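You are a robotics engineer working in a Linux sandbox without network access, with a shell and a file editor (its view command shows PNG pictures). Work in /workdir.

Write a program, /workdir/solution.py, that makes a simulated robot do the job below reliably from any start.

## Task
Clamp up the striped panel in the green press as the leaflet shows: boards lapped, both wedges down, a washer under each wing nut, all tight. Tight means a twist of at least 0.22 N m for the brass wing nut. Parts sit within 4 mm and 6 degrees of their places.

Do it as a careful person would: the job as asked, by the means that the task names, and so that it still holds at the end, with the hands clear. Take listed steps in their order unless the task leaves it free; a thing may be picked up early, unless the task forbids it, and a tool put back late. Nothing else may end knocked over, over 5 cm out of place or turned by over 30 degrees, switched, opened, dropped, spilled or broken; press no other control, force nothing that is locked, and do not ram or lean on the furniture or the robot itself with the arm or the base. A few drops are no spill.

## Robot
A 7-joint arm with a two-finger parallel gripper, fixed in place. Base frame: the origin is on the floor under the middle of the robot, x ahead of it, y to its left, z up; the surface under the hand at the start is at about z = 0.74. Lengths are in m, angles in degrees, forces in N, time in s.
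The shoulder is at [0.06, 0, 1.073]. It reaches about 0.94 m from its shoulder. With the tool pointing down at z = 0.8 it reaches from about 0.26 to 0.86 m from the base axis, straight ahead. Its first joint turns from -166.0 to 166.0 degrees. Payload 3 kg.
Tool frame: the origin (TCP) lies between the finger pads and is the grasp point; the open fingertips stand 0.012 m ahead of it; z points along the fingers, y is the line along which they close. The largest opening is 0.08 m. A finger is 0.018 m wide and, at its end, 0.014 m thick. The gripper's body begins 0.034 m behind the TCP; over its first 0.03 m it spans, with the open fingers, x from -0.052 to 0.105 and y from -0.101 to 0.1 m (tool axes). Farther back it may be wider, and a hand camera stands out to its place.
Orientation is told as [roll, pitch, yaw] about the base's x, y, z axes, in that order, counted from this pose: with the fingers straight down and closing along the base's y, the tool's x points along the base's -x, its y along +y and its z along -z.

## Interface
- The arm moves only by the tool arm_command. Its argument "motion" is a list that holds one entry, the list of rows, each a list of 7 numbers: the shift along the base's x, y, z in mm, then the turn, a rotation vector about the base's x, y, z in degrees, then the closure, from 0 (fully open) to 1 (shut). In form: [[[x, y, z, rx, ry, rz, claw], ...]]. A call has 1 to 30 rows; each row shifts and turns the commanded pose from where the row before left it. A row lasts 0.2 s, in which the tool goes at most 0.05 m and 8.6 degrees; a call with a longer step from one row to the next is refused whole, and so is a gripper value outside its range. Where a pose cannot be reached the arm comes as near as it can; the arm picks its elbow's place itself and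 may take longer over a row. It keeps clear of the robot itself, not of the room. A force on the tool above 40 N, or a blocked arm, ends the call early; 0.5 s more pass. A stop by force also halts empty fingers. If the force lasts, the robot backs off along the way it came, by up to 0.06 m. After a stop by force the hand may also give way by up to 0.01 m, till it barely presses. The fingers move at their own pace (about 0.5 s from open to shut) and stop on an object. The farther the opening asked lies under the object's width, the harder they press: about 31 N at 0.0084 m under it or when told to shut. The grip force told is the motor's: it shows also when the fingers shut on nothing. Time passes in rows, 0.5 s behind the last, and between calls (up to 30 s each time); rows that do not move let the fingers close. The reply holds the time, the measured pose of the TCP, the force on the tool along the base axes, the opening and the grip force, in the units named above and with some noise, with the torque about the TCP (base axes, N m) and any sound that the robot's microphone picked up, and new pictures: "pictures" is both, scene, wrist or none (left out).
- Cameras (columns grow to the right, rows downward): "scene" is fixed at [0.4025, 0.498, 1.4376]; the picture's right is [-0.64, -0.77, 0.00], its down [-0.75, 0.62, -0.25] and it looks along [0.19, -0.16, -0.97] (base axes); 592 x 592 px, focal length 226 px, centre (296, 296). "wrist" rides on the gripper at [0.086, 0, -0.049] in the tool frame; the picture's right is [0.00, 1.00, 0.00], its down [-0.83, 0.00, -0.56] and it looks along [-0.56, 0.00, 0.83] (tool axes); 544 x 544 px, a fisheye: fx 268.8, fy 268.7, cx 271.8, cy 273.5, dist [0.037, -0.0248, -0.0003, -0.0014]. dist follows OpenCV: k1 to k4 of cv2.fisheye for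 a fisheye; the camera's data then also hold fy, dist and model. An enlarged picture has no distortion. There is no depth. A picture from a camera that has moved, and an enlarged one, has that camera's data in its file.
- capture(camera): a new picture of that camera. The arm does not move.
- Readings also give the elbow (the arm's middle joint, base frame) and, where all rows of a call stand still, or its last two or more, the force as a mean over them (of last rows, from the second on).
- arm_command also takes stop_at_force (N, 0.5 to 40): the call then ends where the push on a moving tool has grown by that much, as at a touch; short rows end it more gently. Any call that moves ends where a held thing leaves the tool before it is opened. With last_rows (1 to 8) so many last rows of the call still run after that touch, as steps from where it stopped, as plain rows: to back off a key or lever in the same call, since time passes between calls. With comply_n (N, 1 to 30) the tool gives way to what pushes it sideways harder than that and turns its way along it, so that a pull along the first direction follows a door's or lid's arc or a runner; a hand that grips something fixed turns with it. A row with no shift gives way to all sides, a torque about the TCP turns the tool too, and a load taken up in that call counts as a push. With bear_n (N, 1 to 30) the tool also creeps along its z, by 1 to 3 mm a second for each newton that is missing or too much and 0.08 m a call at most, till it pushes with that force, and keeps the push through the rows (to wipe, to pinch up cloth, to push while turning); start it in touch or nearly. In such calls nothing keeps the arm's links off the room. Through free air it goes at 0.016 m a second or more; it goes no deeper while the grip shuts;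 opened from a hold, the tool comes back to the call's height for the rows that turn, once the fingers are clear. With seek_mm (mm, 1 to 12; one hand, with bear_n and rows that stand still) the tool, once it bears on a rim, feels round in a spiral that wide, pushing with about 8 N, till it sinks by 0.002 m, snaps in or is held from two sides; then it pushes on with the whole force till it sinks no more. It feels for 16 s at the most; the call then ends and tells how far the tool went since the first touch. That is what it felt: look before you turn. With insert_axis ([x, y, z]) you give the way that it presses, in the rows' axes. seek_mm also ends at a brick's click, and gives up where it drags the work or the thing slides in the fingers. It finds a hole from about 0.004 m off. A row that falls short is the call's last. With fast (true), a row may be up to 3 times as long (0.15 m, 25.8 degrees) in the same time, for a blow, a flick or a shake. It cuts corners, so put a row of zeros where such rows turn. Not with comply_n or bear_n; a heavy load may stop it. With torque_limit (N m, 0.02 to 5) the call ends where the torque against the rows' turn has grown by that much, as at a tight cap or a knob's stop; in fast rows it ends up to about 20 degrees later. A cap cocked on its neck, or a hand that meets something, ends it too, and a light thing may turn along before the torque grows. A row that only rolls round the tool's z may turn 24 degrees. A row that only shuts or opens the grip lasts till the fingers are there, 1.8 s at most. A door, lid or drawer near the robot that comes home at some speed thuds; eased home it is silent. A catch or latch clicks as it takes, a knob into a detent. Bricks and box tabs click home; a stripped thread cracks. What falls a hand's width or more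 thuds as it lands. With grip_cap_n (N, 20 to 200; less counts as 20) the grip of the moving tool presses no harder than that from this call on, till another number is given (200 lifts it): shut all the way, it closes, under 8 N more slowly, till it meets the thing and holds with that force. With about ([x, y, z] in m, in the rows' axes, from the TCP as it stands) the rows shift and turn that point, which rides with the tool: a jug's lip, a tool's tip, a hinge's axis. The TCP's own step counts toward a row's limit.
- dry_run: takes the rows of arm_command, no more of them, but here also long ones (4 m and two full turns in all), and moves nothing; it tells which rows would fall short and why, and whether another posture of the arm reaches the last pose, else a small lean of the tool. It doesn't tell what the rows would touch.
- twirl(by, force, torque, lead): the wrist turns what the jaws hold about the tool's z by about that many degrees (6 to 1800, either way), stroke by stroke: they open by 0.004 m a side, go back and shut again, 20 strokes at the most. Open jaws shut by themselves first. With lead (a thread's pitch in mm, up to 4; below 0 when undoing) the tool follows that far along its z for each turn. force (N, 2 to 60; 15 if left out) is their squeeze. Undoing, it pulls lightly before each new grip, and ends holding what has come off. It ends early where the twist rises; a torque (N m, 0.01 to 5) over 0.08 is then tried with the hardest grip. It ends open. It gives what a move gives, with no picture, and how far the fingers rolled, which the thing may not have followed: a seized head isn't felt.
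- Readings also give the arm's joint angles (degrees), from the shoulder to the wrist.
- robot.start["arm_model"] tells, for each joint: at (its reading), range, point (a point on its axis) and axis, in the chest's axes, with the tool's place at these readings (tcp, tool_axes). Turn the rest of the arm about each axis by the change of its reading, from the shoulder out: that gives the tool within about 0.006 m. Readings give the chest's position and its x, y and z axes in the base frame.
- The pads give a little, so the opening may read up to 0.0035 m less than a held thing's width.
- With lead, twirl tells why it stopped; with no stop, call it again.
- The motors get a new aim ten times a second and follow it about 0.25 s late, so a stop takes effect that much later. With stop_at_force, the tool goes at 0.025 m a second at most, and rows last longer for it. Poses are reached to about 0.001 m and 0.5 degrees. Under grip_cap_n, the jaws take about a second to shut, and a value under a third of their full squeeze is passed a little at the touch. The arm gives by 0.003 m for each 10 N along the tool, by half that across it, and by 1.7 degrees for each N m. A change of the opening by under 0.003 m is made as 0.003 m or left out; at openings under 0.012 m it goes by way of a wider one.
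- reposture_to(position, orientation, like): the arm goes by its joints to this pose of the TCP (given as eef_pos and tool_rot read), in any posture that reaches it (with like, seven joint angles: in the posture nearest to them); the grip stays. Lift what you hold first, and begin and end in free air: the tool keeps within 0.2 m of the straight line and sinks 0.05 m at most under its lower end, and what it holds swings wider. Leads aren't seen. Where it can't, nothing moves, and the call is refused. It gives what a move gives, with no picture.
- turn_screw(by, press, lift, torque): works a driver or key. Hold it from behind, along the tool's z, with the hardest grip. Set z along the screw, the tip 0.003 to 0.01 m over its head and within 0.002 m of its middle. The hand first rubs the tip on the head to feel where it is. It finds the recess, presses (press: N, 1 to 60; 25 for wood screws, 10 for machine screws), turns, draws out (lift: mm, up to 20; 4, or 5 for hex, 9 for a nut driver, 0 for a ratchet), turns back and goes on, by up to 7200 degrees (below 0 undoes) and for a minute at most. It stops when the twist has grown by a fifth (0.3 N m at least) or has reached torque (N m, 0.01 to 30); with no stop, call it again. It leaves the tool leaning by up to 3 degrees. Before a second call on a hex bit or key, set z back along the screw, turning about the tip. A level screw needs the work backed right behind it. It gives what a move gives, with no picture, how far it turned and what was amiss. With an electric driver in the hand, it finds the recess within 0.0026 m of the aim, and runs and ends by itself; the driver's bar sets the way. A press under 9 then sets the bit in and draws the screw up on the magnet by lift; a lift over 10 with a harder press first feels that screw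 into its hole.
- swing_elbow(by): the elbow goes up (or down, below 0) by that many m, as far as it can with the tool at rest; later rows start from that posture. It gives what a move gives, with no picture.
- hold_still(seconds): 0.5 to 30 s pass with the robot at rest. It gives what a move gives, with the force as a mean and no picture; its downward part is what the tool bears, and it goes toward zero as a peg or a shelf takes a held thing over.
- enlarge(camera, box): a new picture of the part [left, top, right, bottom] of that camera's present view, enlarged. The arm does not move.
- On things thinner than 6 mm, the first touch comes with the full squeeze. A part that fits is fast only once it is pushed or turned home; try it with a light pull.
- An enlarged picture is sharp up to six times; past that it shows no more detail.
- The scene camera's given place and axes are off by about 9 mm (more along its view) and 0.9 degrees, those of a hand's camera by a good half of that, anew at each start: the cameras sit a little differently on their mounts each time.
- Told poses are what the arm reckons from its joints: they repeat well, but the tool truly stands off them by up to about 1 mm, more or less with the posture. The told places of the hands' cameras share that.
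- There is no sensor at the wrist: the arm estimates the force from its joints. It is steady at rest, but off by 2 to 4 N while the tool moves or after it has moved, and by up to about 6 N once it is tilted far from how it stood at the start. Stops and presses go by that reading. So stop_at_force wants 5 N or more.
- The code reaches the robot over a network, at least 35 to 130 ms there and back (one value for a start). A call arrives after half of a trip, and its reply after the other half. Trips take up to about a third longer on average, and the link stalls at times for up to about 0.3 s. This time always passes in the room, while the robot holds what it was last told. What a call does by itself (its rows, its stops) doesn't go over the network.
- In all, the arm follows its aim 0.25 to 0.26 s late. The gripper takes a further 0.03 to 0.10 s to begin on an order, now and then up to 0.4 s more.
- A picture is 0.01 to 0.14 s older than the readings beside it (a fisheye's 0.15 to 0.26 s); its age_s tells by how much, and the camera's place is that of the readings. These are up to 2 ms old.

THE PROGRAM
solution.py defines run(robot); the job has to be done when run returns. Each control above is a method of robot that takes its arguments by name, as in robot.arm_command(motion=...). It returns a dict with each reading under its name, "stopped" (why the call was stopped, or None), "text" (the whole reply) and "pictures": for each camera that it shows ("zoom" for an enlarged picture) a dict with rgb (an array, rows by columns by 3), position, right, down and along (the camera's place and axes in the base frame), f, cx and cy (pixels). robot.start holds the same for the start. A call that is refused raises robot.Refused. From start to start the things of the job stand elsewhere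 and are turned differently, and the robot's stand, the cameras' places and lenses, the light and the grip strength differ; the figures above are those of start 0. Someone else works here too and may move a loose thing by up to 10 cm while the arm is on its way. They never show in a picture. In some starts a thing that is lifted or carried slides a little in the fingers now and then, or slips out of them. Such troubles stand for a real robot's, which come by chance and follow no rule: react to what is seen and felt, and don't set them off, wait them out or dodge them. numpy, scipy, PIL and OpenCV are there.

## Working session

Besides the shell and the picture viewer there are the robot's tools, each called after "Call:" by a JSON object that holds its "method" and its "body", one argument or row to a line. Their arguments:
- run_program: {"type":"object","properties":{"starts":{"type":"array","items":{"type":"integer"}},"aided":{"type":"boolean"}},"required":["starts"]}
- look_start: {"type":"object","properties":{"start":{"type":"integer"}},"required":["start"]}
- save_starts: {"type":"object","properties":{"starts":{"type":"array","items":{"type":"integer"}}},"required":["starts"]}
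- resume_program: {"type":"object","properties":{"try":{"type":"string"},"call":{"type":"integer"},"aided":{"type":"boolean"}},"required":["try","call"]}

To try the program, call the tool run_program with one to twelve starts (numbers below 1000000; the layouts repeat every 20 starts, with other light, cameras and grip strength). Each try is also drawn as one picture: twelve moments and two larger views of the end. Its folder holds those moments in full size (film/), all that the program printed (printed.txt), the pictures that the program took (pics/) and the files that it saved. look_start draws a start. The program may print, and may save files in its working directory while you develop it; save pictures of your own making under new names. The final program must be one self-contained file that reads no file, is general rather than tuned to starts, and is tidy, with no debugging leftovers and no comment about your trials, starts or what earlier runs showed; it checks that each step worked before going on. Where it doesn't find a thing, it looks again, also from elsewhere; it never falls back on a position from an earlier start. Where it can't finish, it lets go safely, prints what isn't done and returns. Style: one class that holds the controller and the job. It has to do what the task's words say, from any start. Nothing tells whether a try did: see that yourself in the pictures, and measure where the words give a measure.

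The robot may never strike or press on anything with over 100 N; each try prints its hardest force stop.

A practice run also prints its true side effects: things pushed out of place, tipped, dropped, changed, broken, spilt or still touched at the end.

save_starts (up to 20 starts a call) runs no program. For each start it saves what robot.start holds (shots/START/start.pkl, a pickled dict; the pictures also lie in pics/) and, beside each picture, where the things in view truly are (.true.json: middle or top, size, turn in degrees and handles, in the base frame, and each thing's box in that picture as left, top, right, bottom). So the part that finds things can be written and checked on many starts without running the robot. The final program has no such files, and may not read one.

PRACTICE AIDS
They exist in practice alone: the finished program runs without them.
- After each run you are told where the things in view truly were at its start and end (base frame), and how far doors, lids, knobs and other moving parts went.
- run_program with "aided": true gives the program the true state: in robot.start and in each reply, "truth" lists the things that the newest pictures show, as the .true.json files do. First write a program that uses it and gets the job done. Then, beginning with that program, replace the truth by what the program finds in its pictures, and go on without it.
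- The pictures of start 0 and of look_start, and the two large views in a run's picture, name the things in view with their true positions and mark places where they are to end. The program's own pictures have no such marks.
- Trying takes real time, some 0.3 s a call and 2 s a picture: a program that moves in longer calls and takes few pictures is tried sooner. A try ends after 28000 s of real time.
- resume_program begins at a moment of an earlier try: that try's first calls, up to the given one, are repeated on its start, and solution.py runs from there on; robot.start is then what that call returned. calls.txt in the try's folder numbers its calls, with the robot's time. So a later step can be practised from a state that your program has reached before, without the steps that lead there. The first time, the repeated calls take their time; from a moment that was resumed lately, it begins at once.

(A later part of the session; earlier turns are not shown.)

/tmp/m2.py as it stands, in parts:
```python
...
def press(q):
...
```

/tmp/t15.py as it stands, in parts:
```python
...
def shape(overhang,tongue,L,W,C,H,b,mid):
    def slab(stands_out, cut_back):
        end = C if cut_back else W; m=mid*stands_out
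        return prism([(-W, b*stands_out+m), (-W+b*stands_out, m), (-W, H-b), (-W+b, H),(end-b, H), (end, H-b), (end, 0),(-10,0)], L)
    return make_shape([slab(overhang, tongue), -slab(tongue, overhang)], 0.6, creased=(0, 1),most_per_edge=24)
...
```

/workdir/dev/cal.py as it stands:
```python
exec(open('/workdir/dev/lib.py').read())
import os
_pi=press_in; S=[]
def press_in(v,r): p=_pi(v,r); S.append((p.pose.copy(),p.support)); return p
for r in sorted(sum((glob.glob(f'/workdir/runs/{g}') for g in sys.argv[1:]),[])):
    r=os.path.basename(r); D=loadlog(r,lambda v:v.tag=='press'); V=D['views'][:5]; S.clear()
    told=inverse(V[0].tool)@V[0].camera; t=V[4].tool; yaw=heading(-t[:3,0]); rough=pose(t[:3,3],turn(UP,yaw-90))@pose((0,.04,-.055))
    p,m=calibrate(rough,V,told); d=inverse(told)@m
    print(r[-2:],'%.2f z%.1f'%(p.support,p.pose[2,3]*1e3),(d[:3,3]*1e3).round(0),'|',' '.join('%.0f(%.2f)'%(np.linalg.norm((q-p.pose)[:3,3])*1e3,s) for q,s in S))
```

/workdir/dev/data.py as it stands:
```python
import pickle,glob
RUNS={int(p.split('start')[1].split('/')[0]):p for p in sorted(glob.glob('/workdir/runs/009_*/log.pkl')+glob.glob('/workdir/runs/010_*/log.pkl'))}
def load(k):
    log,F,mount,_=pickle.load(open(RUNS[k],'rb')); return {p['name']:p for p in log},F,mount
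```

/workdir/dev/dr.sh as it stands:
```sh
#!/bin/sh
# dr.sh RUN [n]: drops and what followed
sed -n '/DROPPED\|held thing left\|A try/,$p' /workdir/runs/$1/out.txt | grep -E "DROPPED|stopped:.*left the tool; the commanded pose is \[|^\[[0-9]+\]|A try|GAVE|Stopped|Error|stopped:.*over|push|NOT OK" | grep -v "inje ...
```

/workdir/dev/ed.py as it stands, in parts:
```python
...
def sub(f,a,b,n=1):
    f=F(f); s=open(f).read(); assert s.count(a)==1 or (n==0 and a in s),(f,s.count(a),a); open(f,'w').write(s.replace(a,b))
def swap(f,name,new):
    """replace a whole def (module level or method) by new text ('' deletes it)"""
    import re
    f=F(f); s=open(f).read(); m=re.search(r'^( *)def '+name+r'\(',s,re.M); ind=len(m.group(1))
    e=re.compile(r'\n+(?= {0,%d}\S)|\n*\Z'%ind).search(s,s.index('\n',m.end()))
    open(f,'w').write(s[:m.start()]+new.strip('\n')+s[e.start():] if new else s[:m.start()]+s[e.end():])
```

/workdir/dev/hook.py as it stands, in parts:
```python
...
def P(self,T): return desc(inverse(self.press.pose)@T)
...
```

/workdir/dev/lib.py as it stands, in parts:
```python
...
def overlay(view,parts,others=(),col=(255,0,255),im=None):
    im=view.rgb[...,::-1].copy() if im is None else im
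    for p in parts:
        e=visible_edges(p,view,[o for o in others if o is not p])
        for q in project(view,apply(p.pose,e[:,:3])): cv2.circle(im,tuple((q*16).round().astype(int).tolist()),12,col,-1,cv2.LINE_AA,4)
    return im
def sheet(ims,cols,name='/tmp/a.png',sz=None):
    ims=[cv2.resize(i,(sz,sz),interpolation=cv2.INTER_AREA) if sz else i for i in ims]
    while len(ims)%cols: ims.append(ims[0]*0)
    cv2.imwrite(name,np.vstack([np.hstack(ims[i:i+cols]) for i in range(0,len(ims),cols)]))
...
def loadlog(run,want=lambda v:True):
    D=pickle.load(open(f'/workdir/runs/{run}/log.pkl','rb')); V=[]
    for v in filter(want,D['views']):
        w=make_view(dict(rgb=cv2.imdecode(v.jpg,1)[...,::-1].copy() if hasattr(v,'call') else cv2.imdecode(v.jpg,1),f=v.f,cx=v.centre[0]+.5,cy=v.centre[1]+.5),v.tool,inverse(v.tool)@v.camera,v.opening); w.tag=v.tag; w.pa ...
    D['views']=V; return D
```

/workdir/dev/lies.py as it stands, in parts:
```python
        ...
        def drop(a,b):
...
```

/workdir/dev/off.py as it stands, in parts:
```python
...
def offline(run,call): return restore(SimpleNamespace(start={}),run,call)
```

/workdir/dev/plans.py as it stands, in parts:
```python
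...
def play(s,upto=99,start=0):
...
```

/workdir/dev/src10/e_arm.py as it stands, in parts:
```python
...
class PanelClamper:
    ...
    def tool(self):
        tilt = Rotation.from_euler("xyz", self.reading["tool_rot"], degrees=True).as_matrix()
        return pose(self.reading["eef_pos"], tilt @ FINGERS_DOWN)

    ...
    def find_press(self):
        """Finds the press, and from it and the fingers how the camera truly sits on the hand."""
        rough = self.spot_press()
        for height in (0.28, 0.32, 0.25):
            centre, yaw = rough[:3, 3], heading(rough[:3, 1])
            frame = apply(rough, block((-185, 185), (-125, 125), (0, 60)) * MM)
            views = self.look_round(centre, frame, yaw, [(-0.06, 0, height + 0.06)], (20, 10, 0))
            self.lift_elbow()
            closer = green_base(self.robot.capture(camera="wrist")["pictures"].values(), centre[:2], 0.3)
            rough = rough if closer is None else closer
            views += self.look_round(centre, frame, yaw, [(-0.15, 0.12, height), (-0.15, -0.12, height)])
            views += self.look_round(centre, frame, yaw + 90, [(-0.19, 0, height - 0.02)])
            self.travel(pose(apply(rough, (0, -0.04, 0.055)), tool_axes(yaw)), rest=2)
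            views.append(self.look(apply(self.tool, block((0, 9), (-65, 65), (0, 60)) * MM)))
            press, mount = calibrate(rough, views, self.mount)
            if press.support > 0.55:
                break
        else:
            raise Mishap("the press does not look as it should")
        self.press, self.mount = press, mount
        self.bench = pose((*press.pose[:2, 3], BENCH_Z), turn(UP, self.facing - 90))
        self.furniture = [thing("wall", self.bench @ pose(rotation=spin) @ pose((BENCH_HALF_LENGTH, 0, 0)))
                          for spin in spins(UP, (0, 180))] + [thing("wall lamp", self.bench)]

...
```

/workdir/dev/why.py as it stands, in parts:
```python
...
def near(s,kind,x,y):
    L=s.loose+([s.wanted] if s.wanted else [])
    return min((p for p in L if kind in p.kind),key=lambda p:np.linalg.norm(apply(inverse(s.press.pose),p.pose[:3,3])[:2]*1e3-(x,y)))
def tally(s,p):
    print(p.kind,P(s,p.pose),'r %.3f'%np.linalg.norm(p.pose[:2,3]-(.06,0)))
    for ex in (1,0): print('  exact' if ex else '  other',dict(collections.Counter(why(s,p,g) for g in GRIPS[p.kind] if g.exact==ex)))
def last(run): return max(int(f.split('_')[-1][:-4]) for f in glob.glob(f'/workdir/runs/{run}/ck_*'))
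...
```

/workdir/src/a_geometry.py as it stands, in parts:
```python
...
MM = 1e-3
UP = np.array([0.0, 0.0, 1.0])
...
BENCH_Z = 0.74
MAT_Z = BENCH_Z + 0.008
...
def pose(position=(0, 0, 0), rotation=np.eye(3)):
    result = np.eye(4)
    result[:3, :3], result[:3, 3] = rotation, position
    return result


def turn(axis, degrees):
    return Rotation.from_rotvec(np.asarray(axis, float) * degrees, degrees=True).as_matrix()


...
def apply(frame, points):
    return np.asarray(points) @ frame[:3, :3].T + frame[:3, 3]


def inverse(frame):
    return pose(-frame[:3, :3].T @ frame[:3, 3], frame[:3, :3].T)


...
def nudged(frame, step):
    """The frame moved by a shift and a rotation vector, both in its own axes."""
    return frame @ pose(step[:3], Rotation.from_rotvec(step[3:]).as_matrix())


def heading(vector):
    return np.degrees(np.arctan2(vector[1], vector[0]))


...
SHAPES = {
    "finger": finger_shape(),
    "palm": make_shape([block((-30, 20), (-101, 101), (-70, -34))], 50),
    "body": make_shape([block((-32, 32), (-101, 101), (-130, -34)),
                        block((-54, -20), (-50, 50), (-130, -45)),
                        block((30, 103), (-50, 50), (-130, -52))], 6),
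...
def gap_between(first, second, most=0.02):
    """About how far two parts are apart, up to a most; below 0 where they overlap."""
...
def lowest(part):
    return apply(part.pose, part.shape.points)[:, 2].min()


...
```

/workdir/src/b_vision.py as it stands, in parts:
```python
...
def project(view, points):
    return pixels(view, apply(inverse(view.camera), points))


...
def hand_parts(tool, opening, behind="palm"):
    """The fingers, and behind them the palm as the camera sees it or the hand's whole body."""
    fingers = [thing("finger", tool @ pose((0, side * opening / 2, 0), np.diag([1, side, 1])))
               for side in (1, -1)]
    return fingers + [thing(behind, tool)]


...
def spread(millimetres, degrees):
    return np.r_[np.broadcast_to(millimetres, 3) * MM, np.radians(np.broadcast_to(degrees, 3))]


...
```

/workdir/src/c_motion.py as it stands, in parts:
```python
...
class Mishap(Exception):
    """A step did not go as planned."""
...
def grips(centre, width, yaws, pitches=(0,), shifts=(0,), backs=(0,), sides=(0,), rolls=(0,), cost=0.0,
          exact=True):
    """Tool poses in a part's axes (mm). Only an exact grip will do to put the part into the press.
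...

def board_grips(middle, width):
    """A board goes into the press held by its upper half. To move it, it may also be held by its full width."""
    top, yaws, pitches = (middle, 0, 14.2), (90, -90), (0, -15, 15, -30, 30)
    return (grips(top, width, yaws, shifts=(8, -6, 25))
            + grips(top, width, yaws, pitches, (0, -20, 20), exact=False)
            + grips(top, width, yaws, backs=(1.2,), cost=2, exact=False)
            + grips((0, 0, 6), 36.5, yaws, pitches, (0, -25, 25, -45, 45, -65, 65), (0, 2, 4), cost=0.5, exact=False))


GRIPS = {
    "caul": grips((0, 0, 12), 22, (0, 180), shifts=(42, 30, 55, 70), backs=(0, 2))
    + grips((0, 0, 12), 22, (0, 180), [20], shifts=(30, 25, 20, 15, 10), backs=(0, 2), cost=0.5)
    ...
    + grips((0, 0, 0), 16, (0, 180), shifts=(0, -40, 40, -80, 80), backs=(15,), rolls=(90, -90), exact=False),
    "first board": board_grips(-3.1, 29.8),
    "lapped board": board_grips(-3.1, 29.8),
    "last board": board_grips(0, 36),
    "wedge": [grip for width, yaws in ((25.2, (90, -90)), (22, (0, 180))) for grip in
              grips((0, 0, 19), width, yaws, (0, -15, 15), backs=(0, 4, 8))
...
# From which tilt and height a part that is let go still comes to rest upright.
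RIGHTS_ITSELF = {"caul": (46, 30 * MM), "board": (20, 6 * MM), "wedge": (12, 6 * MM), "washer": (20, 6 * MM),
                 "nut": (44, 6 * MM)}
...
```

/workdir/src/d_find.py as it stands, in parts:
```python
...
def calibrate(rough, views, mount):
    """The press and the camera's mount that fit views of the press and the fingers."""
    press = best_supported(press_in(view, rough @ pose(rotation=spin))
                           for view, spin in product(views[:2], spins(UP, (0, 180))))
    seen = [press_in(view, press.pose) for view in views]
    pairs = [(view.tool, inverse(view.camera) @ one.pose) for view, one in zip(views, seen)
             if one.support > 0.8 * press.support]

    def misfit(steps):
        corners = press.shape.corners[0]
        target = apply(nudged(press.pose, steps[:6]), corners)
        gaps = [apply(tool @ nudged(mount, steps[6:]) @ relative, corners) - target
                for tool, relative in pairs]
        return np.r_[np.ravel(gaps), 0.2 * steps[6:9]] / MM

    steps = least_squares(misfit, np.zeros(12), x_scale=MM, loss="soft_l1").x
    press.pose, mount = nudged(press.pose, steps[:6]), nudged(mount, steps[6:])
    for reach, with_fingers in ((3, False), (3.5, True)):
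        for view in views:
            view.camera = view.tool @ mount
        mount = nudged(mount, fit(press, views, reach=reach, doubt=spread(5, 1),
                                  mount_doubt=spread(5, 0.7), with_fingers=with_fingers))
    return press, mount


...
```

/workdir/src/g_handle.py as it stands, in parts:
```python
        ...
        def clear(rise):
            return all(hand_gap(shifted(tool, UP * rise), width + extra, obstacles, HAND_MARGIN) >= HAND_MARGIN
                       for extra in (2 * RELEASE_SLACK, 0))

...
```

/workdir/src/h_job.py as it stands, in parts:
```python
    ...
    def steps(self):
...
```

```bash
cd /workdir && cp -r src dev/src11 && cat dev/ed.py && python3 dev/cal.py '041_*' '039_*' '037_*' '036_*' > /tmp/cal_old.txt 2>&1; python3 - <<'E'
exec(open('/workdir/dev/ed.py').read())
sub('d','''        return np.r_[np.ravel(gaps), 0.2 * steps[6:9]] / MM
''','''        return np.r_[np.ravel(gaps), 0.2 * steps[6:9], np.sort(target[:, 2])[:4] - BENCH_Z] / MM
''')
E
python3 dev/cal.py '041_*' '039_*' '037_*' '036_*' > /tmp/cal_new.txt 2>&1; paste <(cut -d'|' -f1 /tmp/cal_old.txt) <(cut -d'|' -f1 /tmp/cal_new.txt)
```

```text
import glob
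def F(k): return glob.glob(f'/workdir/src/{k}_*.py')[0] if len(k)==1 else k
def sub(f,a,b,n=1):
    f=F(f); s=open(f).read(); assert s.count(a)==1 or (n==0 and a in s),(f,s.count(a),a); open(f,'w').write(s.replace(a,b))
def swap(f,name,new):
    """replace a whole def (module level or method) by new text ('' deletes it)"""
    import re
    f=F(f); s=open(f).read(); m=re.search(r'^( *)def '+name+r'\(',s,re.M); ind=len(m.group(1))
    e=re.compile(r'\n+(?= {0,%d}\S)|\n*\Z'%ind).search(s,s.index('\n',m.end()))
    open(f,'w').write(s[:m.start()]+new.strip('\n')+s[e.start():] if new else s[:m.start()]+s[e.end():])
96 0.76 z759.8 [-2. -1. 16.] 	96 0.76 z759.8 [-2. -1. 16.] 
01 0.78 z759.7 [-2.  2.  0.] 	01 0.78 z759.7 [-2.  2.  0.] 
03 0.76 z759.8 [ 3. -7.  1.] 	03 0.76 z759.8 [ 3. -7.  1.] 
04 0.82 z759.3 [ 4.  1. -1.] 	04 0.82 z759.3 [ 4.  1. -1.] 
05 0.81 z760.0 [ 2. -5.  4.] 	05 0.81 z760.0 [ 2. -5.  4.] 
06 0.77 z759.2 [ 7. -1.  7.] 	06 0.77 z759.2 [ 7. -1.  7.] 
08 0.76 z759.3 [ 2. -7. -2.] 	08 0.76 z759.3 [ 2. -7. -2.] 
12 0.82 z759.4 [  0.  -1. -10.] 	12 0.82 z759.4 [  0.  -1. -10.] 
14 0.80 z759.5 [-2. -3. -3.] 	14 0.80 z759.5 [-2. -3. -3.] 
15 0.80 z759.3 [-5. -2.  1.] 	15 0.80 z759.3 [-5. -2.  1.] 
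16 0.75 z759.7 [-6.  1. -8.] 	16 0.75 z759.7 [-6.  1. -8.] 
17 0.74 z759.9 [-5. -0. 10.] 	17 0.74 z759.9 [-5. -0. 10.] 
19 0.76 z759.9 [-2. -2. -5.] 	19 0.76 z759.9 [-2. -2. -5.] 
20 0.76 z760.4 [-4. -3.  5.] 	20 0.76 z760.4 [-4. -3.  5.] 
21 0.81 z759.3 [-0. -0.  4.] 	21 0.81 z759.3 [-0. -0.  4.] 
22 0.73 z759.1 [ 3.  2. -0.] 	22 0.73 z759.1 [ 3.  2. -0.] 
27 0.76 z760.0 [0. 3. 8.] 	27 0.76 z760.0 [0. 3. 8.] 
29 0.81 z759.0 [ 5. -1. -5.] 	29 0.81 z759.0 [ 5. -1. -5.] 
30 0.82 z759.1 [ 0. -1. -5.] 	30 0.82 z759.1 [ 0. -1. -5.] 
31 0.74 z759.3 [-0. -0. -2.] 	31 0.74 z759.3 [-0. -0. -2.] 
33 0.77 z759.7 [-4. -3. -8.] 	33 0.77 z759.7 [-4. -3. -8.] 
36 0.81 z759.1 [-3.  1.  4.] 	36 0.81 z759.1 [-3.  1.  4.] 
37 0.72 z759.5 [  1.  -2. -10.] 	37 0.72 z759.5 [  1.  -2. -10.] 
38 0.78 z759.8 [-0. -5.  2.] 	38 0.78 z759.8 [-0. -5.  2.] 
39 0.80 z759.8 [-4. -0.  5.] 	39 0.80 z759.8 [-4. -0.  5.] 
t0 0.74 z759.3 [ 1.  1. -7.] 	t0 0.74 z759.3 [ 1.  1. -7.] 
t1 0.81 z759.3 [ 5. -2.  6.] 	t1 0.81 z759.3 [ 5. -2.  6.] 
10 0.80 z759.4 [-4.  0. -6.] 	10 0.80 z759.4 [-4.  0. -6.] 
11 0.75 z759.0 [3. 2. 6.] 	11 0.75 z759.0 [3. 2. 6.] 
14 0.79 z759.8 [ 1.  4. -3.] 	14 0.79 z759.8 [ 1.  4. -3.] 
15 0.80 z764.0 [-3.  0.  2.] 	15 0.79 z763.9 [-3.  0.  2.] 
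t2 0.75 z759.4 [ 3. -4.  2.] 	t2 0.75 z759.4 [ 3. -4.  2.] 
t3 0.80 z759.4 [ 0. -2.  2.] 	t3 0.80 z759.4 [ 0. -2.  2.] 
t4 0.83 z759.3 [ 0. -1.  3.] 	t4 0.83 z759.3 [ 0. -1.  3.] 
t5 0.81 z758.8 [-0.  1.  1.] 	t5 0.81 z758.8 [-0.  1.  1.] 
t7 0.82 z759.3 [-4. -4.  7.] 	t7 0.82 z759.3 [-4. -4.  7.] 
t9 0.83 z759.6 [ 2. -4.  6.] 	t9 0.83 z759.6 [ 2. -4.  6.] 
```

```bash
cd /workdir && cat > /tmp/c2.py <<'E'
exec(open('/workdir/dev/lib.py').read())
import os
_fit=fit; Z=[]
def fit(p,views,*a,**k):
    z0=p.pose[2,3]; r=_fit(p,views,*a,**k)
    if 'mount_doubt' in k: Z.append((z0*1e3,p.pose[2,3]*1e3,p.support,r[:3]*1e3,np.degrees(r[3:])))
    return r
ims=[]
for r in sys.argv[1:]:
    D=loadlog(r,lambda v:v.tag=='press'); V=D['views'][:5]; Z.clear()
    told=inverse(V[0].tool)@V[0].camera; t=V[4].tool; yaw=heading(-t[:3,0]); rough=pose(t[:3,3],turn(UP,yaw-90))@pose((0,.04,-.055))
    p,m=calibrate(rough,V,told)
    print(r,[v.opening for v in V]); [print('  ',z) for z in Z]
    v=V[4]; v.camera=v.tool@m
    im=overlay(v,[p])
    for f in hand_parts(v.tool,v.opening)[:2]:
        for q in project(v,apply(f.pose,f.shape.marks[:,:3])): cv2.circle(im,tuple((q*16).round().astype(int).tolist()),8,(0,0,255),-1,cv2.LINE_AA,4)
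    ims.append(im)
sheet(ims,2)
E
python3 /tmp/c2.py 041_start15 041_start5
```

```text
041_start15 [0.0801, 0.0801, 0.0801, 0.0801, 0.0801]
   (np.float64(761.0570389213314), np.float64(763.0818204273712), np.float64(0.795463255976272), array([ 0.1 ,  2.01, -1.53]), array([ 0.17, -0.04, -0.04]))
   (np.float64(763.0818204273712), np.float64(763.8966324199783), np.float64(0.7942856090489855), array([ 0.65,  0.69, -0.64]), array([ 0.04, -0.04,  0.01]))
041_start5 [0.08, 0.08, 0.08, 0.08, 0.08]
   (np.float64(760.1632293137781), np.float64(760.9021494720367), np.float64(0.8113530571494383), array([-0.11,  0.94, -0.47]), array([0.09, 0.02, 0.01]))
   (np.float64(760.9021494720367), np.float64(758.7929121532052), np.float64(0.8111971621835251), array([-0.28, -1.38,  1.78]), array([-0.04,  0.06, -0.08]))
```

View /tmp/a.png

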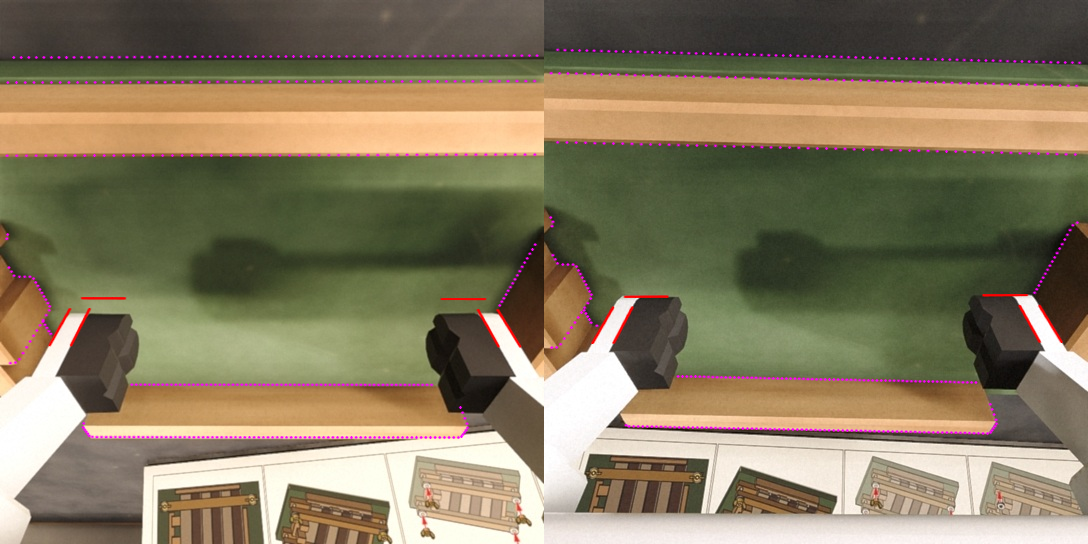

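```bash
cd /workdir && python3 - <<'E'
exec(open('/workdir/dev/ed.py').read())
sub('d','''0.2 * steps[6:9], np.sort(target[:, 2])[:4] - BENCH_Z] / MM
''','''0.2 * steps[6:9], 20 * (target[corners[:, 2] < 0, 2].mean() - BENCH_Z)] / MM
''')
sub('d','''    for reach, with_fingers in ((3, False), (3.5, True)):
        for view in views:
            view.camera = view.tool @ mount
        mount = nudged(mount, fit(press, views, reach=reach, doubt=spread(5, 1),
''','''    for reach, rise, with_fingers in ((3, 0.1, False), (3.5, 5, True)):
        for view in views:
            view.camera = view.tool @ mount
        mount = nudged(mount, fit(press, views, reach=reach, doubt=spread((5, 5, rise), 1),
''')
sub('d','''"""The press and the camera's mount that fit views of the press and the fingers."""''','''"""The press and the camera's mount that fit views of the press and the fingers.

    The press is taken to stand on the bench till the fingers tell its height more finely.
    """''')
E
python3 dev/cal.py '041_*' '039_*' '037_*' '036_*' > /tmp/cal_new.txt 2>&1; paste <(cut -d'|' -f1 /tmp/cal_old.txt) <(cut -d'|' -f1 /tmp/cal_new.txt)
```

```text
96 0.76 z759.8 [-2. -1. 16.] 	96 0.76 z759.8 [-2. -1. 16.] 
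01 0.78 z759.7 [-2.  2.  0.] 	01 0.78 z759.7 [-2.  2.  0.] 
03 0.76 z759.8 [ 3. -7.  1.] 	03 0.76 z759.8 [ 3. -7.  1.] 
04 0.82 z759.3 [ 4.  1. -1.] 	04 0.82 z759.3 [ 4.  1. -1.] 
05 0.81 z760.0 [ 2. -5.  4.] 	05 0.81 z760.0 [ 2. -5.  4.] 
06 0.77 z759.2 [ 7. -1.  7.] 	06 0.77 z759.2 [ 7. -1.  7.] 
08 0.76 z759.3 [ 2. -7. -2.] 	08 0.76 z759.3 [ 2. -7. -2.] 
12 0.82 z759.4 [  0.  -1. -10.] 	12 0.82 z759.4 [  0.  -1. -10.] 
14 0.80 z759.5 [-2. -3. -3.] 	14 0.80 z759.5 [-2. -3. -3.] 
15 0.80 z759.3 [-5. -2.  1.] 	15 0.80 z759.3 [-5. -2.  1.] 
16 0.75 z759.7 [-6.  1. -8.] 	16 0.75 z759.7 [-6.  1. -8.] 
17 0.74 z759.9 [-5. -0. 10.] 	17 0.74 z759.9 [-5. -0. 10.] 
19 0.76 z759.9 [-2. -2. -5.] 	19 0.76 z759.9 [-2. -2. -5.] 
20 0.76 z760.4 [-4. -3.  5.] 	20 0.76 z760.4 [-4. -3.  5.] 
21 0.81 z759.3 [-0. -0.  4.] 	21 0.81 z759.3 [-0. -0.  4.] 
22 0.73 z759.1 [ 3.  2. -0.] 	22 0.72 z759.1 [ 3.  2. -0.] 
27 0.76 z760.0 [0. 3. 8.] 	27 0.76 z760.0 [0. 3. 8.] 
29 0.81 z759.0 [ 5. -1. -5.] 	29 0.81 z759.0 [ 5. -1. -5.] 
30 0.82 z759.1 [ 0. -1. -5.] 	30 0.82 z759.1 [ 0. -1. -5.] 
31 0.74 z759.3 [-0. -0. -2.] 	31 0.74 z759.3 [-0. -0. -2.] 
33 0.77 z759.7 [-4. -3. -8.] 	33 0.77 z759.7 [-4. -3. -8.] 
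36 0.81 z759.1 [-3.  1.  4.] 	36 0.81 z759.1 [-3.  1.  4.] 
37 0.72 z759.5 [  1.  -2. -10.] 	37 0.72 z759.5 [  1.  -2. -10.] 
38 0.78 z759.8 [-0. -5.  2.] 	38 0.78 z759.8 [-0. -5.  2.] 
39 0.80 z759.8 [-4. -0.  5.] 	39 0.80 z759.8 [-4. -0.  5.] 
t0 0.74 z759.3 [ 1.  1. -7.] 	t0 0.74 z759.3 [ 1.  1. -7.] 
t1 0.81 z759.3 [ 5. -2.  6.] 	t1 0.81 z759.3 [ 5. -2.  6.] 
10 0.80 z759.4 [-4.  0. -6.] 	10 0.80 z759.4 [-4.  0. -6.] 
11 0.75 z759.0 [3. 2. 6.] 	11 0.75 z759.0 [3. 2. 6.] 
14 0.79 z759.8 [ 1.  4. -3.] 	14 0.79 z759.8 [ 1.  4. -3.] 
15 0.80 z764.0 [-3.  0.  2.] 	15 0.80 z759.4 [-2. -3.  5.] 
t2 0.75 z759.4 [ 3. -4.  2.] 	t2 0.75 z759.4 [ 3. -4.  2.] 
t3 0.80 z759.4 [ 0. -2.  2.] 	t3 0.80 z759.4 [ 0. -2.  2.] 
t4 0.83 z759.3 [ 0. -1.  3.] 	t4 0.84 z759.3 [ 0. -1.  3.] 
t5 0.81 z758.8 [-0.  1.  1.] 	t5 0.81 z758.8 [-0.  1.  1.] 
t7 0.82 z759.3 [-4. -4.  7.] 	t7 0.82 z759.3 [-4. -4.  7.] 
t9 0.83 z759.6 [ 2. -4.  6.] 	t9 0.83 z759.6 [ 2. -4.  6.] 
```

```bash
cd /workdir && python3 - <<'E'
exec(open('/workdir/dev/ed.py').read())
sub('e','''            if press.support > 0.55:
                break
        else:
            raise Mishap("the press does not look as it should")
''','''            if press.support > 0.55 and abs(lowest(press) - BENCH_Z) < 2.5 * MM:
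                break
        if press.support < 0.55:
            raise Mishap("the press does not look as it should")
''')
E
sh dev/dr.sh 041_start5 40; cat > /tmp/w.py <<'E'
import sys; sys.argv=sys.argv[:1]
exec(open('/workdir/dev/plans.py').read())
r='041_start5'; s=offline(r,last(r))
for p in s.loose+[s.wanted]+s.furniture:
    if p: print(p.kind,P(s,p.pose))
p=near(s,'board',-337,-191); tally(s,p)
E
python3 /tmp/w.py; ls runs | grep -E "start(5|25|45|65|85|105|125)$"
```

```text
FAIL the lapped board is no longer where it was.
[261] board20 lapped board [-314 34 -4] [0 0 4] s65 
[325] board21 lapped board [-343 31 -4] [ 0 0 95] s61 
 push lapped board [-337 -191 -9] [ 0 -22 94] none 
FAIL there is no way to take the lapped board.
[379] board22 lapped board W [-336 -190 -9] [ 0 -22 94] s70 
 push lapped board [-336 -190 -9] [ 0 -22 94] none 
FAIL there is no way to take the lapped board.
[406] board23 lapped board W [-336 -190 -9] [ 0 -22 94] s70 
 push lapped board [-336 -190 -9] [ 0 -22 94] none 
FAIL there is no way to take the lapped board.
GAVE UP lapped board
Stopped because every try with the lapped board failed Not done: the boards, the wedges, the upper cauls, the 
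caul [317.61 -17.5   -3.29] [ 0.5  0.1 92.2]
caul [221.65 -21.02  -3.34] [ 0.8  0.  92.2]
last board [-342.91  -73.36   -4.43] [ 0.1  0.4 83.2]
washer [422.24 125.6   -1.6 ] [ 0.2  0.2 91.4]
washer [426.8    7.04  -1.71] [ 0.2  0.2 90.4]
washer [423.62  85.98  -1.71] [ 0.2  0.3 90.6]
washer [425.3   46.54  -1.62] [ 0.1  0.2 90.6]
nut [451.6  -70.16  -5.67] [  -0.    -0.  -174.9]
nut [428.26 -32.51  -5.73] [0.3 0.  2.2]
nut [ 416.47 -175.69   -5.28] [  0.1  -0.2 -86. ]
nut [ 459.22 -143.92   -5.36] [  0.3   0.4 -34. ]
wedge [-213.    -43.23   15.1 ] [   0.2   -0.1 -115. ]
wedge [-213.   -141.35   14.97] [  0.1  -0.1 -62.7]
lapped board [-336.85 -190.79   -9.02] [  0.1 -22.2  94.3]
wall [620.37  -0.46 -18.68] [-0. -0. -0.]
wall [-619.63    0.59  -19.04] [  0.   0. 180.]
wall lamp [  0.37   0.07 -18.86] [-0. -0. -0.]
leaflet [-28.74 200.17 -17.99] [-0.3  0.4 85.8]
mat [330.84 -17.18 -10.76] [-0.  -0.   2.2]
mat [-338.17  -13.36  -10.96] [-0.  -0.   5.2]
washer bars [422.24 125.6   -2.76] [-0.   0.  91.5]
washer bars [426.8    7.04  -2.74] [-0.   0.  91.5]
washer bars [423.62  85.98  -2.75] [-0.   0.  91.5]
washer bars [425.3   46.54  -2.74] [-0.   0.  91.5]
lapped board [-336.85 -190.79   -9.02] [  0.1 -22.2  94.3] r 0.610
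  exact {'finger/bench': 6}
  other {'finger/bench': 242}
005_start5
010_start5
013_start5
028_start25
030_start45
033_start65
035_start85
037_start105
041_start5
```

```bash
cd /workdir && cat dev/lies.py; for k in 3 4 14; do echo == $k; sh dev/dr.sh 041_start$k 8; done; cat dev/drops.py
```

```text
import sys; A=sys.argv[1:]; sys.argv=sys.argv[:1]
exec(open('/workdir/dev/plans.py').read())
from multiprocessing import Pool
kind,N=A[0],int(A[1]); step={'wedge':9,'nut':17,'washer':13}[kind]
def state(run):
    cks=sorted(int(f.split('_')[-1][:-4]) for f in glob.glob(f'/workdir/runs/{run}/ck_*'))
    for c in cks:
        s=offline(run,c)
        if len(s.placed)==step: return s
RUNS=['037_start%d'%k for k in(103,104,105,106,108,112,114,115,116,117)]
def one(i):
    g=np.random.default_rng(i); s=state(RUNS[i%10])
    s.loose=[p for p in s.loose if p.kind!=kind]
    for _ in range(200):
        x,y=g.choice([-1,1])*g.uniform(160,235),g.uniform(-130,130)
        base={'wedge':turn((0,1,0),90)@turn(UP,90*g.integers(4)),'washer':np.eye(3),'nut':turn((1,0,0),120*g.integers(2))}[kind]
        yaw=turn(UP,g.uniform(0,360)); obs=[o for o in s.obstacles() if o.kind not in('wall','wall lamp')]
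        def drop(a,b):
            R=s.press.pose[:3,:3]@yaw@turn((0,1,0),a)@turn((1,0,0),b)@base; lo,hi=0,.04
            f=lambda h:resting(kind,apply(s.press.pose,(x*MM,y*MM,0)),R,BENCH_Z+h)
            ok=lambda h:all(gap_between(f(h),o,.001)>=0 for o in obs)
            if ok(0): return f(0)
            for _ in range(7):
                m=(lo+hi)/2
                lo,hi=(lo,m) if ok(m) else (m,hi)
            return f(hi)
        a=b=0; p=drop(0,0)
        for _ in range(8):
            q,da,db=min(((drop(a+da,b+db),da,db) for da,db in((5,0),(-5,0),(0,5),(0,-5))),key=lambda t:t[0].pose[2,3])
            if q.pose[2,3]>p.pose[2,3]-1e-5: break
            p,a,b=q,a+da,b+db
        if p.pose[2,3]<BENCH_Z+.022 and lowest(p)<MAT_Z+.001: break
    p.walnut=False; s.loose.append(p); d=P(s,p.pose); t=time.process_time()
    if len(A)>2: tally(s,p); print(d,[(m.kind,P(s,m.pose)) for m in s.loose+s.mats if m is not p and gap_between(m,p,.04)<.04]); print(sum(bool(s.pick_option(p,p.pose,g)) for g in GRIPS[kind]))
    r=play(s,step+1,step)
    if len(A)>2: s.loose+=[p]*(p not in s.loose); tally(s,p); print([(m.kind,P(s,m.pose)) for m in s.loose if m.kind=="caul"],sum(bool(s.pick_option(p,p.pose,g)) for g in GRIPS[kind]))
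    return i,(a,b),d,r,time.process_time()-t
if __name__=='__main__':
  with Pool(2) as pool: R=pool.map(one,list(map(int,A[2:])) or range(N))
  for r in R:
    if ':' in r[3] or r[3].count('[')>2: print(*r)
  print(collections.Counter((r[3].count('[c'),r[3].count('[p'),':' in r[3]) for r in R),max(r[4] for r in R))
== 3
FAIL the arm was stopped on its way: stopped in row 6: the held thing left the tool; the commanded pose is now
[325] board23 last board [-448 72 -12] [ -0 1 173] s62 
[343] board24 last board [-344 -54 -4] [ 0 0 87] s81 
[349] board25 lapped board W [-335 73 -4] [ 0 0 -2] s61 
[355] board26 last board [-448 72 -12] [ -0 1 173] s61 
[379] board27 lapped board W [-335 73 -4] [ 0 0 -2] s62 
[385] board28 last board [-344 -54 -4] [ 0 0 87] s81 
[391] board29 last board [-448 72 -12] [ -0 1 173] s60 
== 4
 [197] DROPPED caul row 13 [ 45 -56 115] [-179 -0 0]
[209] caul22 caul [ -7 -49 18] [-64 1 179 ] s06 REJECTED
[215] strays caul 57 
[221] caul23 caul [ 47 -50 8] [ 0 0 163] s84 
 [232] DROPPED caul row 4 [-27 -55 115] [ 179 -20 -179]
[244] caul24 caul [ 7 -50 7] [ -0 0 178] s07 REJECTED
[250] strays caul 56 
[256] caul25 caul [ 35 -51 21] [ 1 -5 167] s79 
== 14
 [187] DROPPED caul row 3 [231 -49 110] [178 -0 -82]
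[215] caul20 caul [247 -5 -3] [ 1 0 89] s68 
[262] board21 first board W [323 23 -4] [ 0 -0 0] s56 
 [270] DROPPED first board row 11 [-10 -4 112] [-180 0 -90]
[282] board22 last board [-6 8 31 ] [ -3 0 179] s08 REJECTED
[288] strays lapped board 46 
[300] board23 first board W [ 84 -33 20] [-9 -1 0] s41 
FAIL the arm was stopped on its way: stopped in row 5: the held thing left the tool; the commanded pose is now
def run(robot):
    import re
    s=PanelClamper(Counting(robot)); m=re.search(r'start(\d+)',_os.getcwd())
    k=int(m[1]) if m else int(abs(sum(robot.start['joint angles']))*1e3); g=np.random.default_rng(k); LIMIT[0]=LIM
    early=k%2==0; focus=('caul','board','wedge') if early else ('wedge','washer','nut'); done={}
    travel,install=s.travel,s.install
    def tr(target,rest=0):
        n=len(s.placed)
        if s.held and family_of(s.held.kind) in focus and s.opening>2.5*MM and g.random()<((.55,.15,0) if early else (.9,.35,0))[done.get(n,0)]:
            done[n]=done.get(n,0)+1; rows,start=[],s.tool
            for t in [*s.route(target,True),target]: rows+=rows_between(start,t,40); start=t
            i=int(g.integers(2,len(rows)+1-3*early)); op=1-(s.held.grip.width+.012)/.08; rows=(rows+[STILL]*3)[:i+2]
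            R=[[*map(float,r),1.0 if j<i else op] for j,r in enumerate(rows)]
            for f in range(0,len(R),30): s.reading=s.robot.arm_command(motion=[R[f:f+30]])
            print(f'  [{CALLS[0]}] DROPPED',s.held.kind,'row',i,P(s,s.tool)); s.set_opening(0); raise Mishap('injected drop')
        return travel(target,rest)
    def ins(place,put):
        try: return install(place,put)
        except Mishap as e:
            print('GAVE UP',place.kind); checkpoint(s,'gave up')
            if place.kind not in('washer','nut'): raise
            raise
    s.travel,s.install=tr,ins; s.run_down=s.tighten=lambda *a:0
    if early: st=s.steps()[:5]; s.steps=lambda:st
    print(_os.getcwd()[-30:],k); quietly(s,s.work)
```

```bash
cd /workdir && cat > /tmp/w.py <<'E'
import sys; sys.argv=sys.argv[:1]
exec(open('/workdir/dev/plans.py').read())
for r in ('041_start3','041_start4','041_start14'):
  s=offline(r,last(r)); print(r,len(s.placed))
  for p in s.loose+[s.wanted]+s.mats:
    if p and (p is s.wanted or gap_between(p,s.wanted,.06)<.06): print('  ',p.kind,P(s,p.pose))
  tally(s,s.wanted)
E
python3 /tmp/w.py; for k in 3 4 14; do echo == $k; sh dev/dr.sh 041_start$k 400 | tail -12; done
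```

```text
041_start3 6
   wedge [-208.49  -99.99   14.96] [   0.2   -0.1 -161.1]
   wedge [-249.44  -15.76    0.29] [ 90.1  -0.6 -95.8]
   lapped board [-173.45   44.38   -6.67] [ 0.1 22.  -2.5]
   mat [-307.32   -3.59  -11.53] [ 0.1  0.  -2.3]
lapped board [-173.45   44.38   -6.67] [ 0.1 22.  -2.5] r 0.534
  exact {'finger/press': 6}
  other {'finger/press': 32, 'finger/bench': 210}
041_start4 2
   first board [-176.99   44.18  -12.74] [ 0.2 -0.   1.5]
   mat [-329.72   -8.49  -11.82] [-0.  -0.1  3.7]
first board [-176.99   44.18  -12.74] [ 0.2 -0.   1.5] r 0.535
  exact {'finger/press': 6}
  other {'finger/press': 75, 'finger/mat': 83, 'finger/bench': 84}
041_start14 6
   wedge [-223.95 -102.53   14.55] [   0.1    0.1 -148.3]
   lapped board [-175.57   36.78  -12.13] [ 0.3  1.  -0.4]
   mat [-314.57   -8.53  -12.15] [-0.  -0.  -0.8]
lapped board [-175.57   36.78  -12.13] [ 0.3  1.  -0.4] r 0.561
  exact {'finger/press': 6}
  other {'finger/press': 87, 'finger/mat': 90, 'finger/bench': 65}
== 3
 [503] DROPPED wedge row 5 [-231 -35 134] [-179 -0 65 ]
[527] wedge35 wedge [-249 -15 0] [ 90 -0 -95] s92 
 push lapped board [-173 44 -6] [-0 23 -2] none 
FAIL there is no way to take the lapped board.
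[550] board36 lapped board W [-173 44 -6] [ 0 22 -2] s53 
 push lapped board [-173 44 -6] [ 0 22 -2] none 
FAIL there is no way to take the lapped board.
[573] board37 lapped board W [-173 44 -6] [ 0 22 -2] s52 
 push lapped board [-173 44 -6] [ 0 22 -2] none 
FAIL there is no way to take the lapped board.
GAVE UP lapped board
Stopped because every try with the lapped board failed Not done: the boards, the wedges, the upper cauls, the 
== 4
 push first board [-196 44 -7] [-1 11 -3 ] to [-176 43 -12] [-0 -0 -2] from [-231 45 7] [164 -12 -1 ] 
[362] board31 first board W [-177 43 -12] [0 0 1] s67 
 push first board [-177 43 -12] [0 0 1] none 
FAIL there is no way to take the first board.
[391] board32 first board W [-177 43 -12] [0 0 1] s66 
 push first board [-177 43 -12] [0 0 1] none 
FAIL there is no way to take the first board.
[420] board33 first board W [-176 44 -12] [ 0 -0 1] s64 
 push first board [-176 44 -12] [ 0 -0 1] none 
FAIL there is no way to take the first board.
GAVE UP first board
Stopped because every try with the first board failed Not done: the boards, the wedges, the upper cauls.
== 14
[433] strays lapped board 52 
[439] board28 lapped board W [-175 36 -12] [ 0 1 -0] s55 
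 push lapped board [-175 36 -12] [ 0 1 -0] none 
FAIL there is no way to take the lapped board.
[506] board29 lapped board W [-175 36 -12] [ 0 1 -0] s55 
 push lapped board [-175 36 -12] [ 0 1 -0] none 
FAIL there is no way to take the lapped board.
[529] board30 lapped board W [-175 36 -12] [ 0 1 -0] s55 
 push lapped board [-175 36 -12] [ 0 1 -0] none 
FAIL there is no way to take the lapped board.
GAVE UP lapped board
Stopped because every try with the lapped board failed Not done: the boards, the wedges, the upper cauls.
```

```bash
cd /workdir && python3 - <<'E'
exec(open('/workdir/dev/ed.py').read())
swap('c','board_grips','''
def board_grips(middle, width):
    """A board goes into the press held by its upper half. To move it, it may also be held by its full width."""
    top, yaws, pitches = (middle, 0, 14.2), (90, -90), (0, -15, 15, -30, 30)
    shifts = (0, -22, 22, -45, 45, -62, 62, -72, 72)
    return (grips(top, width, yaws, shifts=(8, -6, 25))
            + grips(top, width, yaws, pitches, shifts, exact=False)
            + grips(top, width, yaws, backs=(1.2,), cost=2, exact=False)
            + grips((0, 0, 6), 36.5, yaws, pitches, shifts, (0, 2, 4), cost=0.5, exact=False)
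            + grips((0, 0, 0), 36.5, yaws, pitches[:3], shifts, (7, 9, 11), rolls=(-11, 11), cost=1, exact=False))
''')
s=open('dev/lies.py').read()
s=s.replace("step={'wedge':9,'nut':17,'washer':13}[kind]","kind={'board':'lapped board','first':'first board','last':'last board'}.get(kind,kind); step={'wedge':9,'nut':17,'washer':13,'lapped board':5,'first board':2,'last board':7,'caul':11}[kind]")
s=s.replace("s.loose=[p for p in s.loose if p.kind!=kind]","s.loose=[p for p in s.loose if p.kind!=kind or (p.walnut and kind=='lapped board')]")
s=s.replace("'nut':turn((1,0,0),120*g.integers(2))}[kind]","'nut':turn((1,0,0),120*g.integers(2))}.get(kind,turn(UP,90*(kind=='caul')))")
s=s.replace("yaw=turn(UP,g.uniform(0,360));","yaw=turn(UP,g.uniform(0,360) if step in(9,13,17) or i%3==0 else g.normal(0,6)+180*g.integers(2));")
s=s.replace("""        for _ in range(8):
            q,da,db=min(((drop(a+da,b+db),da,db) for da,db in((5,0),(-5,0),(0,5),(0,-5))),key=lambda t:t[0].pose[2,3])
            if q.pose[2,3]>p.pose[2,3]-1e-5: break
            p,a,b=q,a+da,b+db
        if p.pose[2,3]<BENCH_Z+.022 and lowest(p)<MAT_Z+.001: break""","""        for u in (5,1.2)[:1+(step not in(9,13,17))]:
          for _ in range(8):
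            q,da,db=min(((drop(a+da,b+db),da,db) for da,db in((5,0),(-5,0),(0,u),(0,-u))+((5,u),(5,-u),(-5,u),(-5,-u))*(u<5)),key=lambda t:t[0].pose[2,3])
            if q.pose[2,3]>p.pose[2,3]-1e-5: break
            p,a,b=q,a+da,b+db
        if p.pose[2,3]<BENCH_Z+(.022 if step in(9,13,17) else .035) and lowest(p)<MAT_Z+.001: break""")
s=s.replace("p.walnut=False; s.loose.append(p)","p.walnut=kind=='first board'; s.loose.append(p)")
open('dev/lies.py','w').write(s)
E
python3 /tmp/w.py | grep -v "^   "; cat > /tmp/w2.py <<'E'
import sys; sys.argv=sys.argv[:1]
exec(open('/workdir/dev/plans.py').read())
for r in ('041_start5','041_start3','041_start4','041_start14'):
  s=offline(r,last(r)); n=len(s.placed); s.loose.append(s.wanted); t=time.process_time(); print(r,play(s,n+1,n),time.process_time()-t)
E
python3 /tmp/w2.py; time python3 dev/lies.py board 60
```

```text
041_start3 6
lapped board [-173.45   44.38   -6.67] [ 0.1 22.  -2.5] r 0.534
  exact {'finger/press': 6}
  other {'finger/press': 184, 'body/press': 25, 'ok': 5, 'body/leaflet': 4, 'finger/bench': 468}
041_start4 2
first board [-176.99   44.18  -12.74] [ 0.2 -0.   1.5] r 0.535
  exact {'finger/press': 6}
  other {'finger/press': 178, 'body/press': 3, 'finger/mat': 180, 'ok': 1, 'finger/bench': 324}
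041_start14 6
lapped board [-175.57   36.78  -12.13] [ 0.3  1.  -0.4] r 0.561
  exact {'finger/press': 6}
  other {'finger/press': 204, 'body/press': 4, 'finger/mat': 199, 'ok': 2, 'finger/bench': 277}
041_start5 l[c11 r1.4 l11 t0 d2]8 1.733721003
041_start3 l[c13 r0.9 l18 t2 d0]8 1.948288909
041_start4 f[c7 r1.6 l0 t0 d0]3 0.9062276670000005
041_start14 l:THERE IS NO WA 3.544682653999999
1 (-55, 0.0) [222.08 -23.6    3.69] [   0.   -55.  -178.2] l[c9 r0.7 l20 t0 d0]:THERE IS NO WA 5.636436778000001
2 (-30, -5.2) [182.39  81.7   -2.39] [ -5.2 -30.   10.8] l:THERE IS NO WA 1.7286555989999997
5 (0, 0) [-177.58  -16.93  -12.71] [   0.     0.  -178.8] l[push [  1. -35.]][c8 r1.9 l0 t0 d0]7 3.1390567959999984
7 (45, -2.4) [-160.4    83.52    4.41] [ -2.4  45.  176.3] l:THERE IS NO WA 0.6108077689999973
17 (-35, 0) [-192.11   28.95   -7.4 ] [  0.  -35.  178.7] l:THERE IS NO WA 0.3524778220000009
22 (-35, -4.0) [ 174.95 -106.98   -3.43] [  -4.   -35.  -171.3] l[c9 r0.2 l1 t0 d0]:THERE IS NO WA 2.4525613170000007
23 (-35, -0.19999999999999973) [175.13 -73.32  -0.8 ] [  -0.2  -35.  -175. ] l[push [  4. -50.]][c10 r2.6 l30 t0 d1]8 3.573261838999997
26 (40, -2.8) [-168.06 -113.91   -0.41] [ -2.8  40.  174.7] l[c2 r0.0 l0 t0 d0]:THERE IS NO WA 2.872233040999994
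31 (50, 2.4) [165.08  44.91   0.35] [ 2.4 50.   4.6] l[c9 r0.7 l20 t0 d0]:THERE IS NO WA 9.627802136999996
36 (45, -3.8) [176.26 -57.29   1.12] [ -3.8  45.  174.3] l[c7 r0.0 l0 t0 d0]:THERE IS NO WA 4.248225278
38 (10, 0) [-178.73   57.29  -10.09] [   0.    10.  -178.4] l:THERE IS NO WA 3.2241614719999987
40 (-75, 3.5999999999999996) [212.01 114.9    0.91] [  3.6 -75.   -6.2] l[c3 r0.0 l1 t0 d0]:THERE IS NO WA 2.3407264279999964
43 (-40, -1.5999999999999999) [ 163.29 -124.8    -3.93] [ -1.6 -40.  168. ] l[c3 r0.0 l0 t0 d0][c3 r0.0 l0 t0 d0][c3 r0.0 l0 t0 d0][c3 r0.0 l0 t0 d0][c3 r0.0 l0 t0 d0]:THE LAPPED BOA 20.55466228600001
46 (55, 1.2) [ 217.97 -112.71    7.49] [ 1.2 55.   1.4] l[c3 r0.0 l0 t0 d0][c3 r0.0 l0 t0 d0][c3 r0.0 l0 t0 d0]:THERE IS NO WA 13.964661410999994
50 (-30, 6.4) [189.8  -44.6   -0.85] [  6.4 -30.  -16.2] l[c7 r0.0 l1 t0 d0][push [-16. -68.]]8 6.388567147999993
52 (-45, -3.8) [195.54 -99.54  -3.62] [ -3.8 -45.    8. ] l[c9 r0.2 l1 t0 d0]:THERE IS NO WA 1.8201893889999923
58 (40, 0) [225.99 -66.79   4.86] [ 0.  40.  -4.5] l[c8 r0.0 l0 t0 d0][push [ 2. 20.]]8 4.491534615000006
Counter({(0, 0, False): 26, (1, 0, False): 16, (1, 0, True): 7, (0, 0, True): 4, (1, 1, False): 4, (5, 0, True): 1, (3, 0, True): 1, (0, 1, False): 1}) 20.55466228600001
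real	1m48.025s
user	3m2.232s
sys	0m5.581s
```

```bash
cd /workdir && python3 - <<'E'
exec(open('/workdir/dev/ed.py').read())
swap('c','board_grips','''
def on_corners(kind, rough_grips):
    """Of some grips, those whose pads cover a part's outermost corners, centred between these."""
    for grip in rough_grips:
        points = apply(inverse(grip.pose), SHAPES[kind].points)
        _, sides, depths = points[[points[:, 1].argmin(), points[:, 1].argmax()]].T
        if depths.max() < 10.5 * MM:
            grip.pose, grip.width = grip.pose @ pose((0, sides.mean(), 0)), np.ptp(sides)
            yield grip


def board_grips(kind, middle, width):
    """A board goes into the press held by its upper half. To move it, it may be held in other ways too."""
    top, yaws, pitches = (middle, 0, 14.2), (90, -90), (0, -15, 15, -30, 30)
    shifts = (0, -22, 22, -45, 45, -62, 62, -72, 72)
    askew = grips((0, 0, 0), 0, yaws, pitches[:3], shifts, (4, 7, 9), rolls=(-11, 11, -24, 24, -42, 42), exact=False)
    return (grips(top, width, yaws, shifts=(8, -6, 25))
            + grips(top, width, yaws, pitches, shifts, exact=False)
            + grips(top, width, yaws, backs=(1.2,), cost=2, exact=False)
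            + grips((0, 0, 6), 36.5, yaws, pitches, shifts, (0, 2, 4), cost=0.5, exact=False)
            + grips((0, 0, 0), 13.7, yaws, shifts=shifts, backs=(7,), rolls=(90, -90), exact=False)
            + list(on_corners(kind, askew)))
''')
sub('c','''    "first board": board_grips(-3.1, 29.8),
    "lapped board": board_grips(-3.1, 29.8),
    "last board": board_grips(0, 36),
''','''    "first board": board_grips("first board", -3.1, 29.8),
    "lapped board": board_grips("lapped board", -3.1, 29.8),
    "last board": board_grips("last board", 0, 36),
''')
sub('c','"board": (20, 6 * MM)','"board": (46, 30 * MM)')
E
python3 /tmp/w2.py; time python3 dev/lies.py board 60
```

```text
041_start5 l:THERE IS NO WA 0.3894081789999999
041_start3 l:THERE IS NO WA 0.7596777650000002
041_start4 f[c7 r1.6 l0 t0 d0]3 0.96149394
041_start14 l:THERE IS NO WA 3.6681493020000002
1 (-55, 0.0) [222.08 -23.6    3.69] [   0.   -55.  -178.2] l[c9 r0.7 l20 t0 d0]:THERE IS NO WA 7.751140222999999
5 (0, 0) [-177.58  -16.93  -12.71] [   0.     0.  -178.8] l[push [  1. -35.]][c8 r1.9 l0 t0 d0]7 3.525989744999997
11 (15, -1.2) [-197.44   26.38   -6.57] [-1.2 15.  -1.8] l:THERE IS NO WA 2.1927418849999993
17 (-35, 0) [-192.11   28.95   -7.4 ] [  0.  -35.  178.7] l:THERE IS NO WA 0.4595615230000014
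23 (-35, -0.19999999999999973) [175.13 -73.32  -0.8 ] [  -0.2  -35.  -175. ] l[push [  4. -50.]][c10 r2.6 l30 t0 d1]8 3.765799586
25 (40, 0) [160.02 -73.68   5.  ] [-0.  40.   0.1] l:THERE IS NO WA 0.7516889480000017
31 (50, 2.4) [165.08  44.91   0.35] [ 2.4 50.   4.6] l[c9 r0.7 l20 t0 d0]:THERE IS NO WA 11.31339981
36 (45, -3.8) [176.26 -57.29   1.12] [ -3.8  45.  174.3] l[c7 r0.0 l0 t0 d0]:THERE IS NO WA 4.866944403000005
38 (10, 0) [-178.73   57.29  -10.09] [   0.    10.  -178.4] l:THERE IS NO WA 3.3218637960000024
40 (-75, 3.5999999999999996) [212.01 114.9    0.91] [  3.6 -75.   -6.2] l[c3 r0.0 l1 t0 d0][push [-20.   1.]][push [-20.   1.]][push [20. -1.]][push [-20.   1.]]:THE LAPPED BOA 5.604994489999996
41 (10, -2.4) [-198.35   26.64   -5.9 ] [-2.4 10.  -7.8] l:THERE IS NO WA 3.418469477000002
58 (40, 0) [225.99 -66.79   4.86] [ 0.  40.  -4.5] l[c8 r0.0 l0 t0 d0][push [ 2. 20.]]8 5.1951644990000005
Counter({(0, 0, False): 26, (1, 0, False): 16, (2, 0, False): 6, (0, 0, True): 5, (1, 0, True): 3, (1, 1, False): 3, (1, 4, True): 1}) 26.424053949
real	2m13.940s
user	4m8.227s
sys	0m4.021s
```

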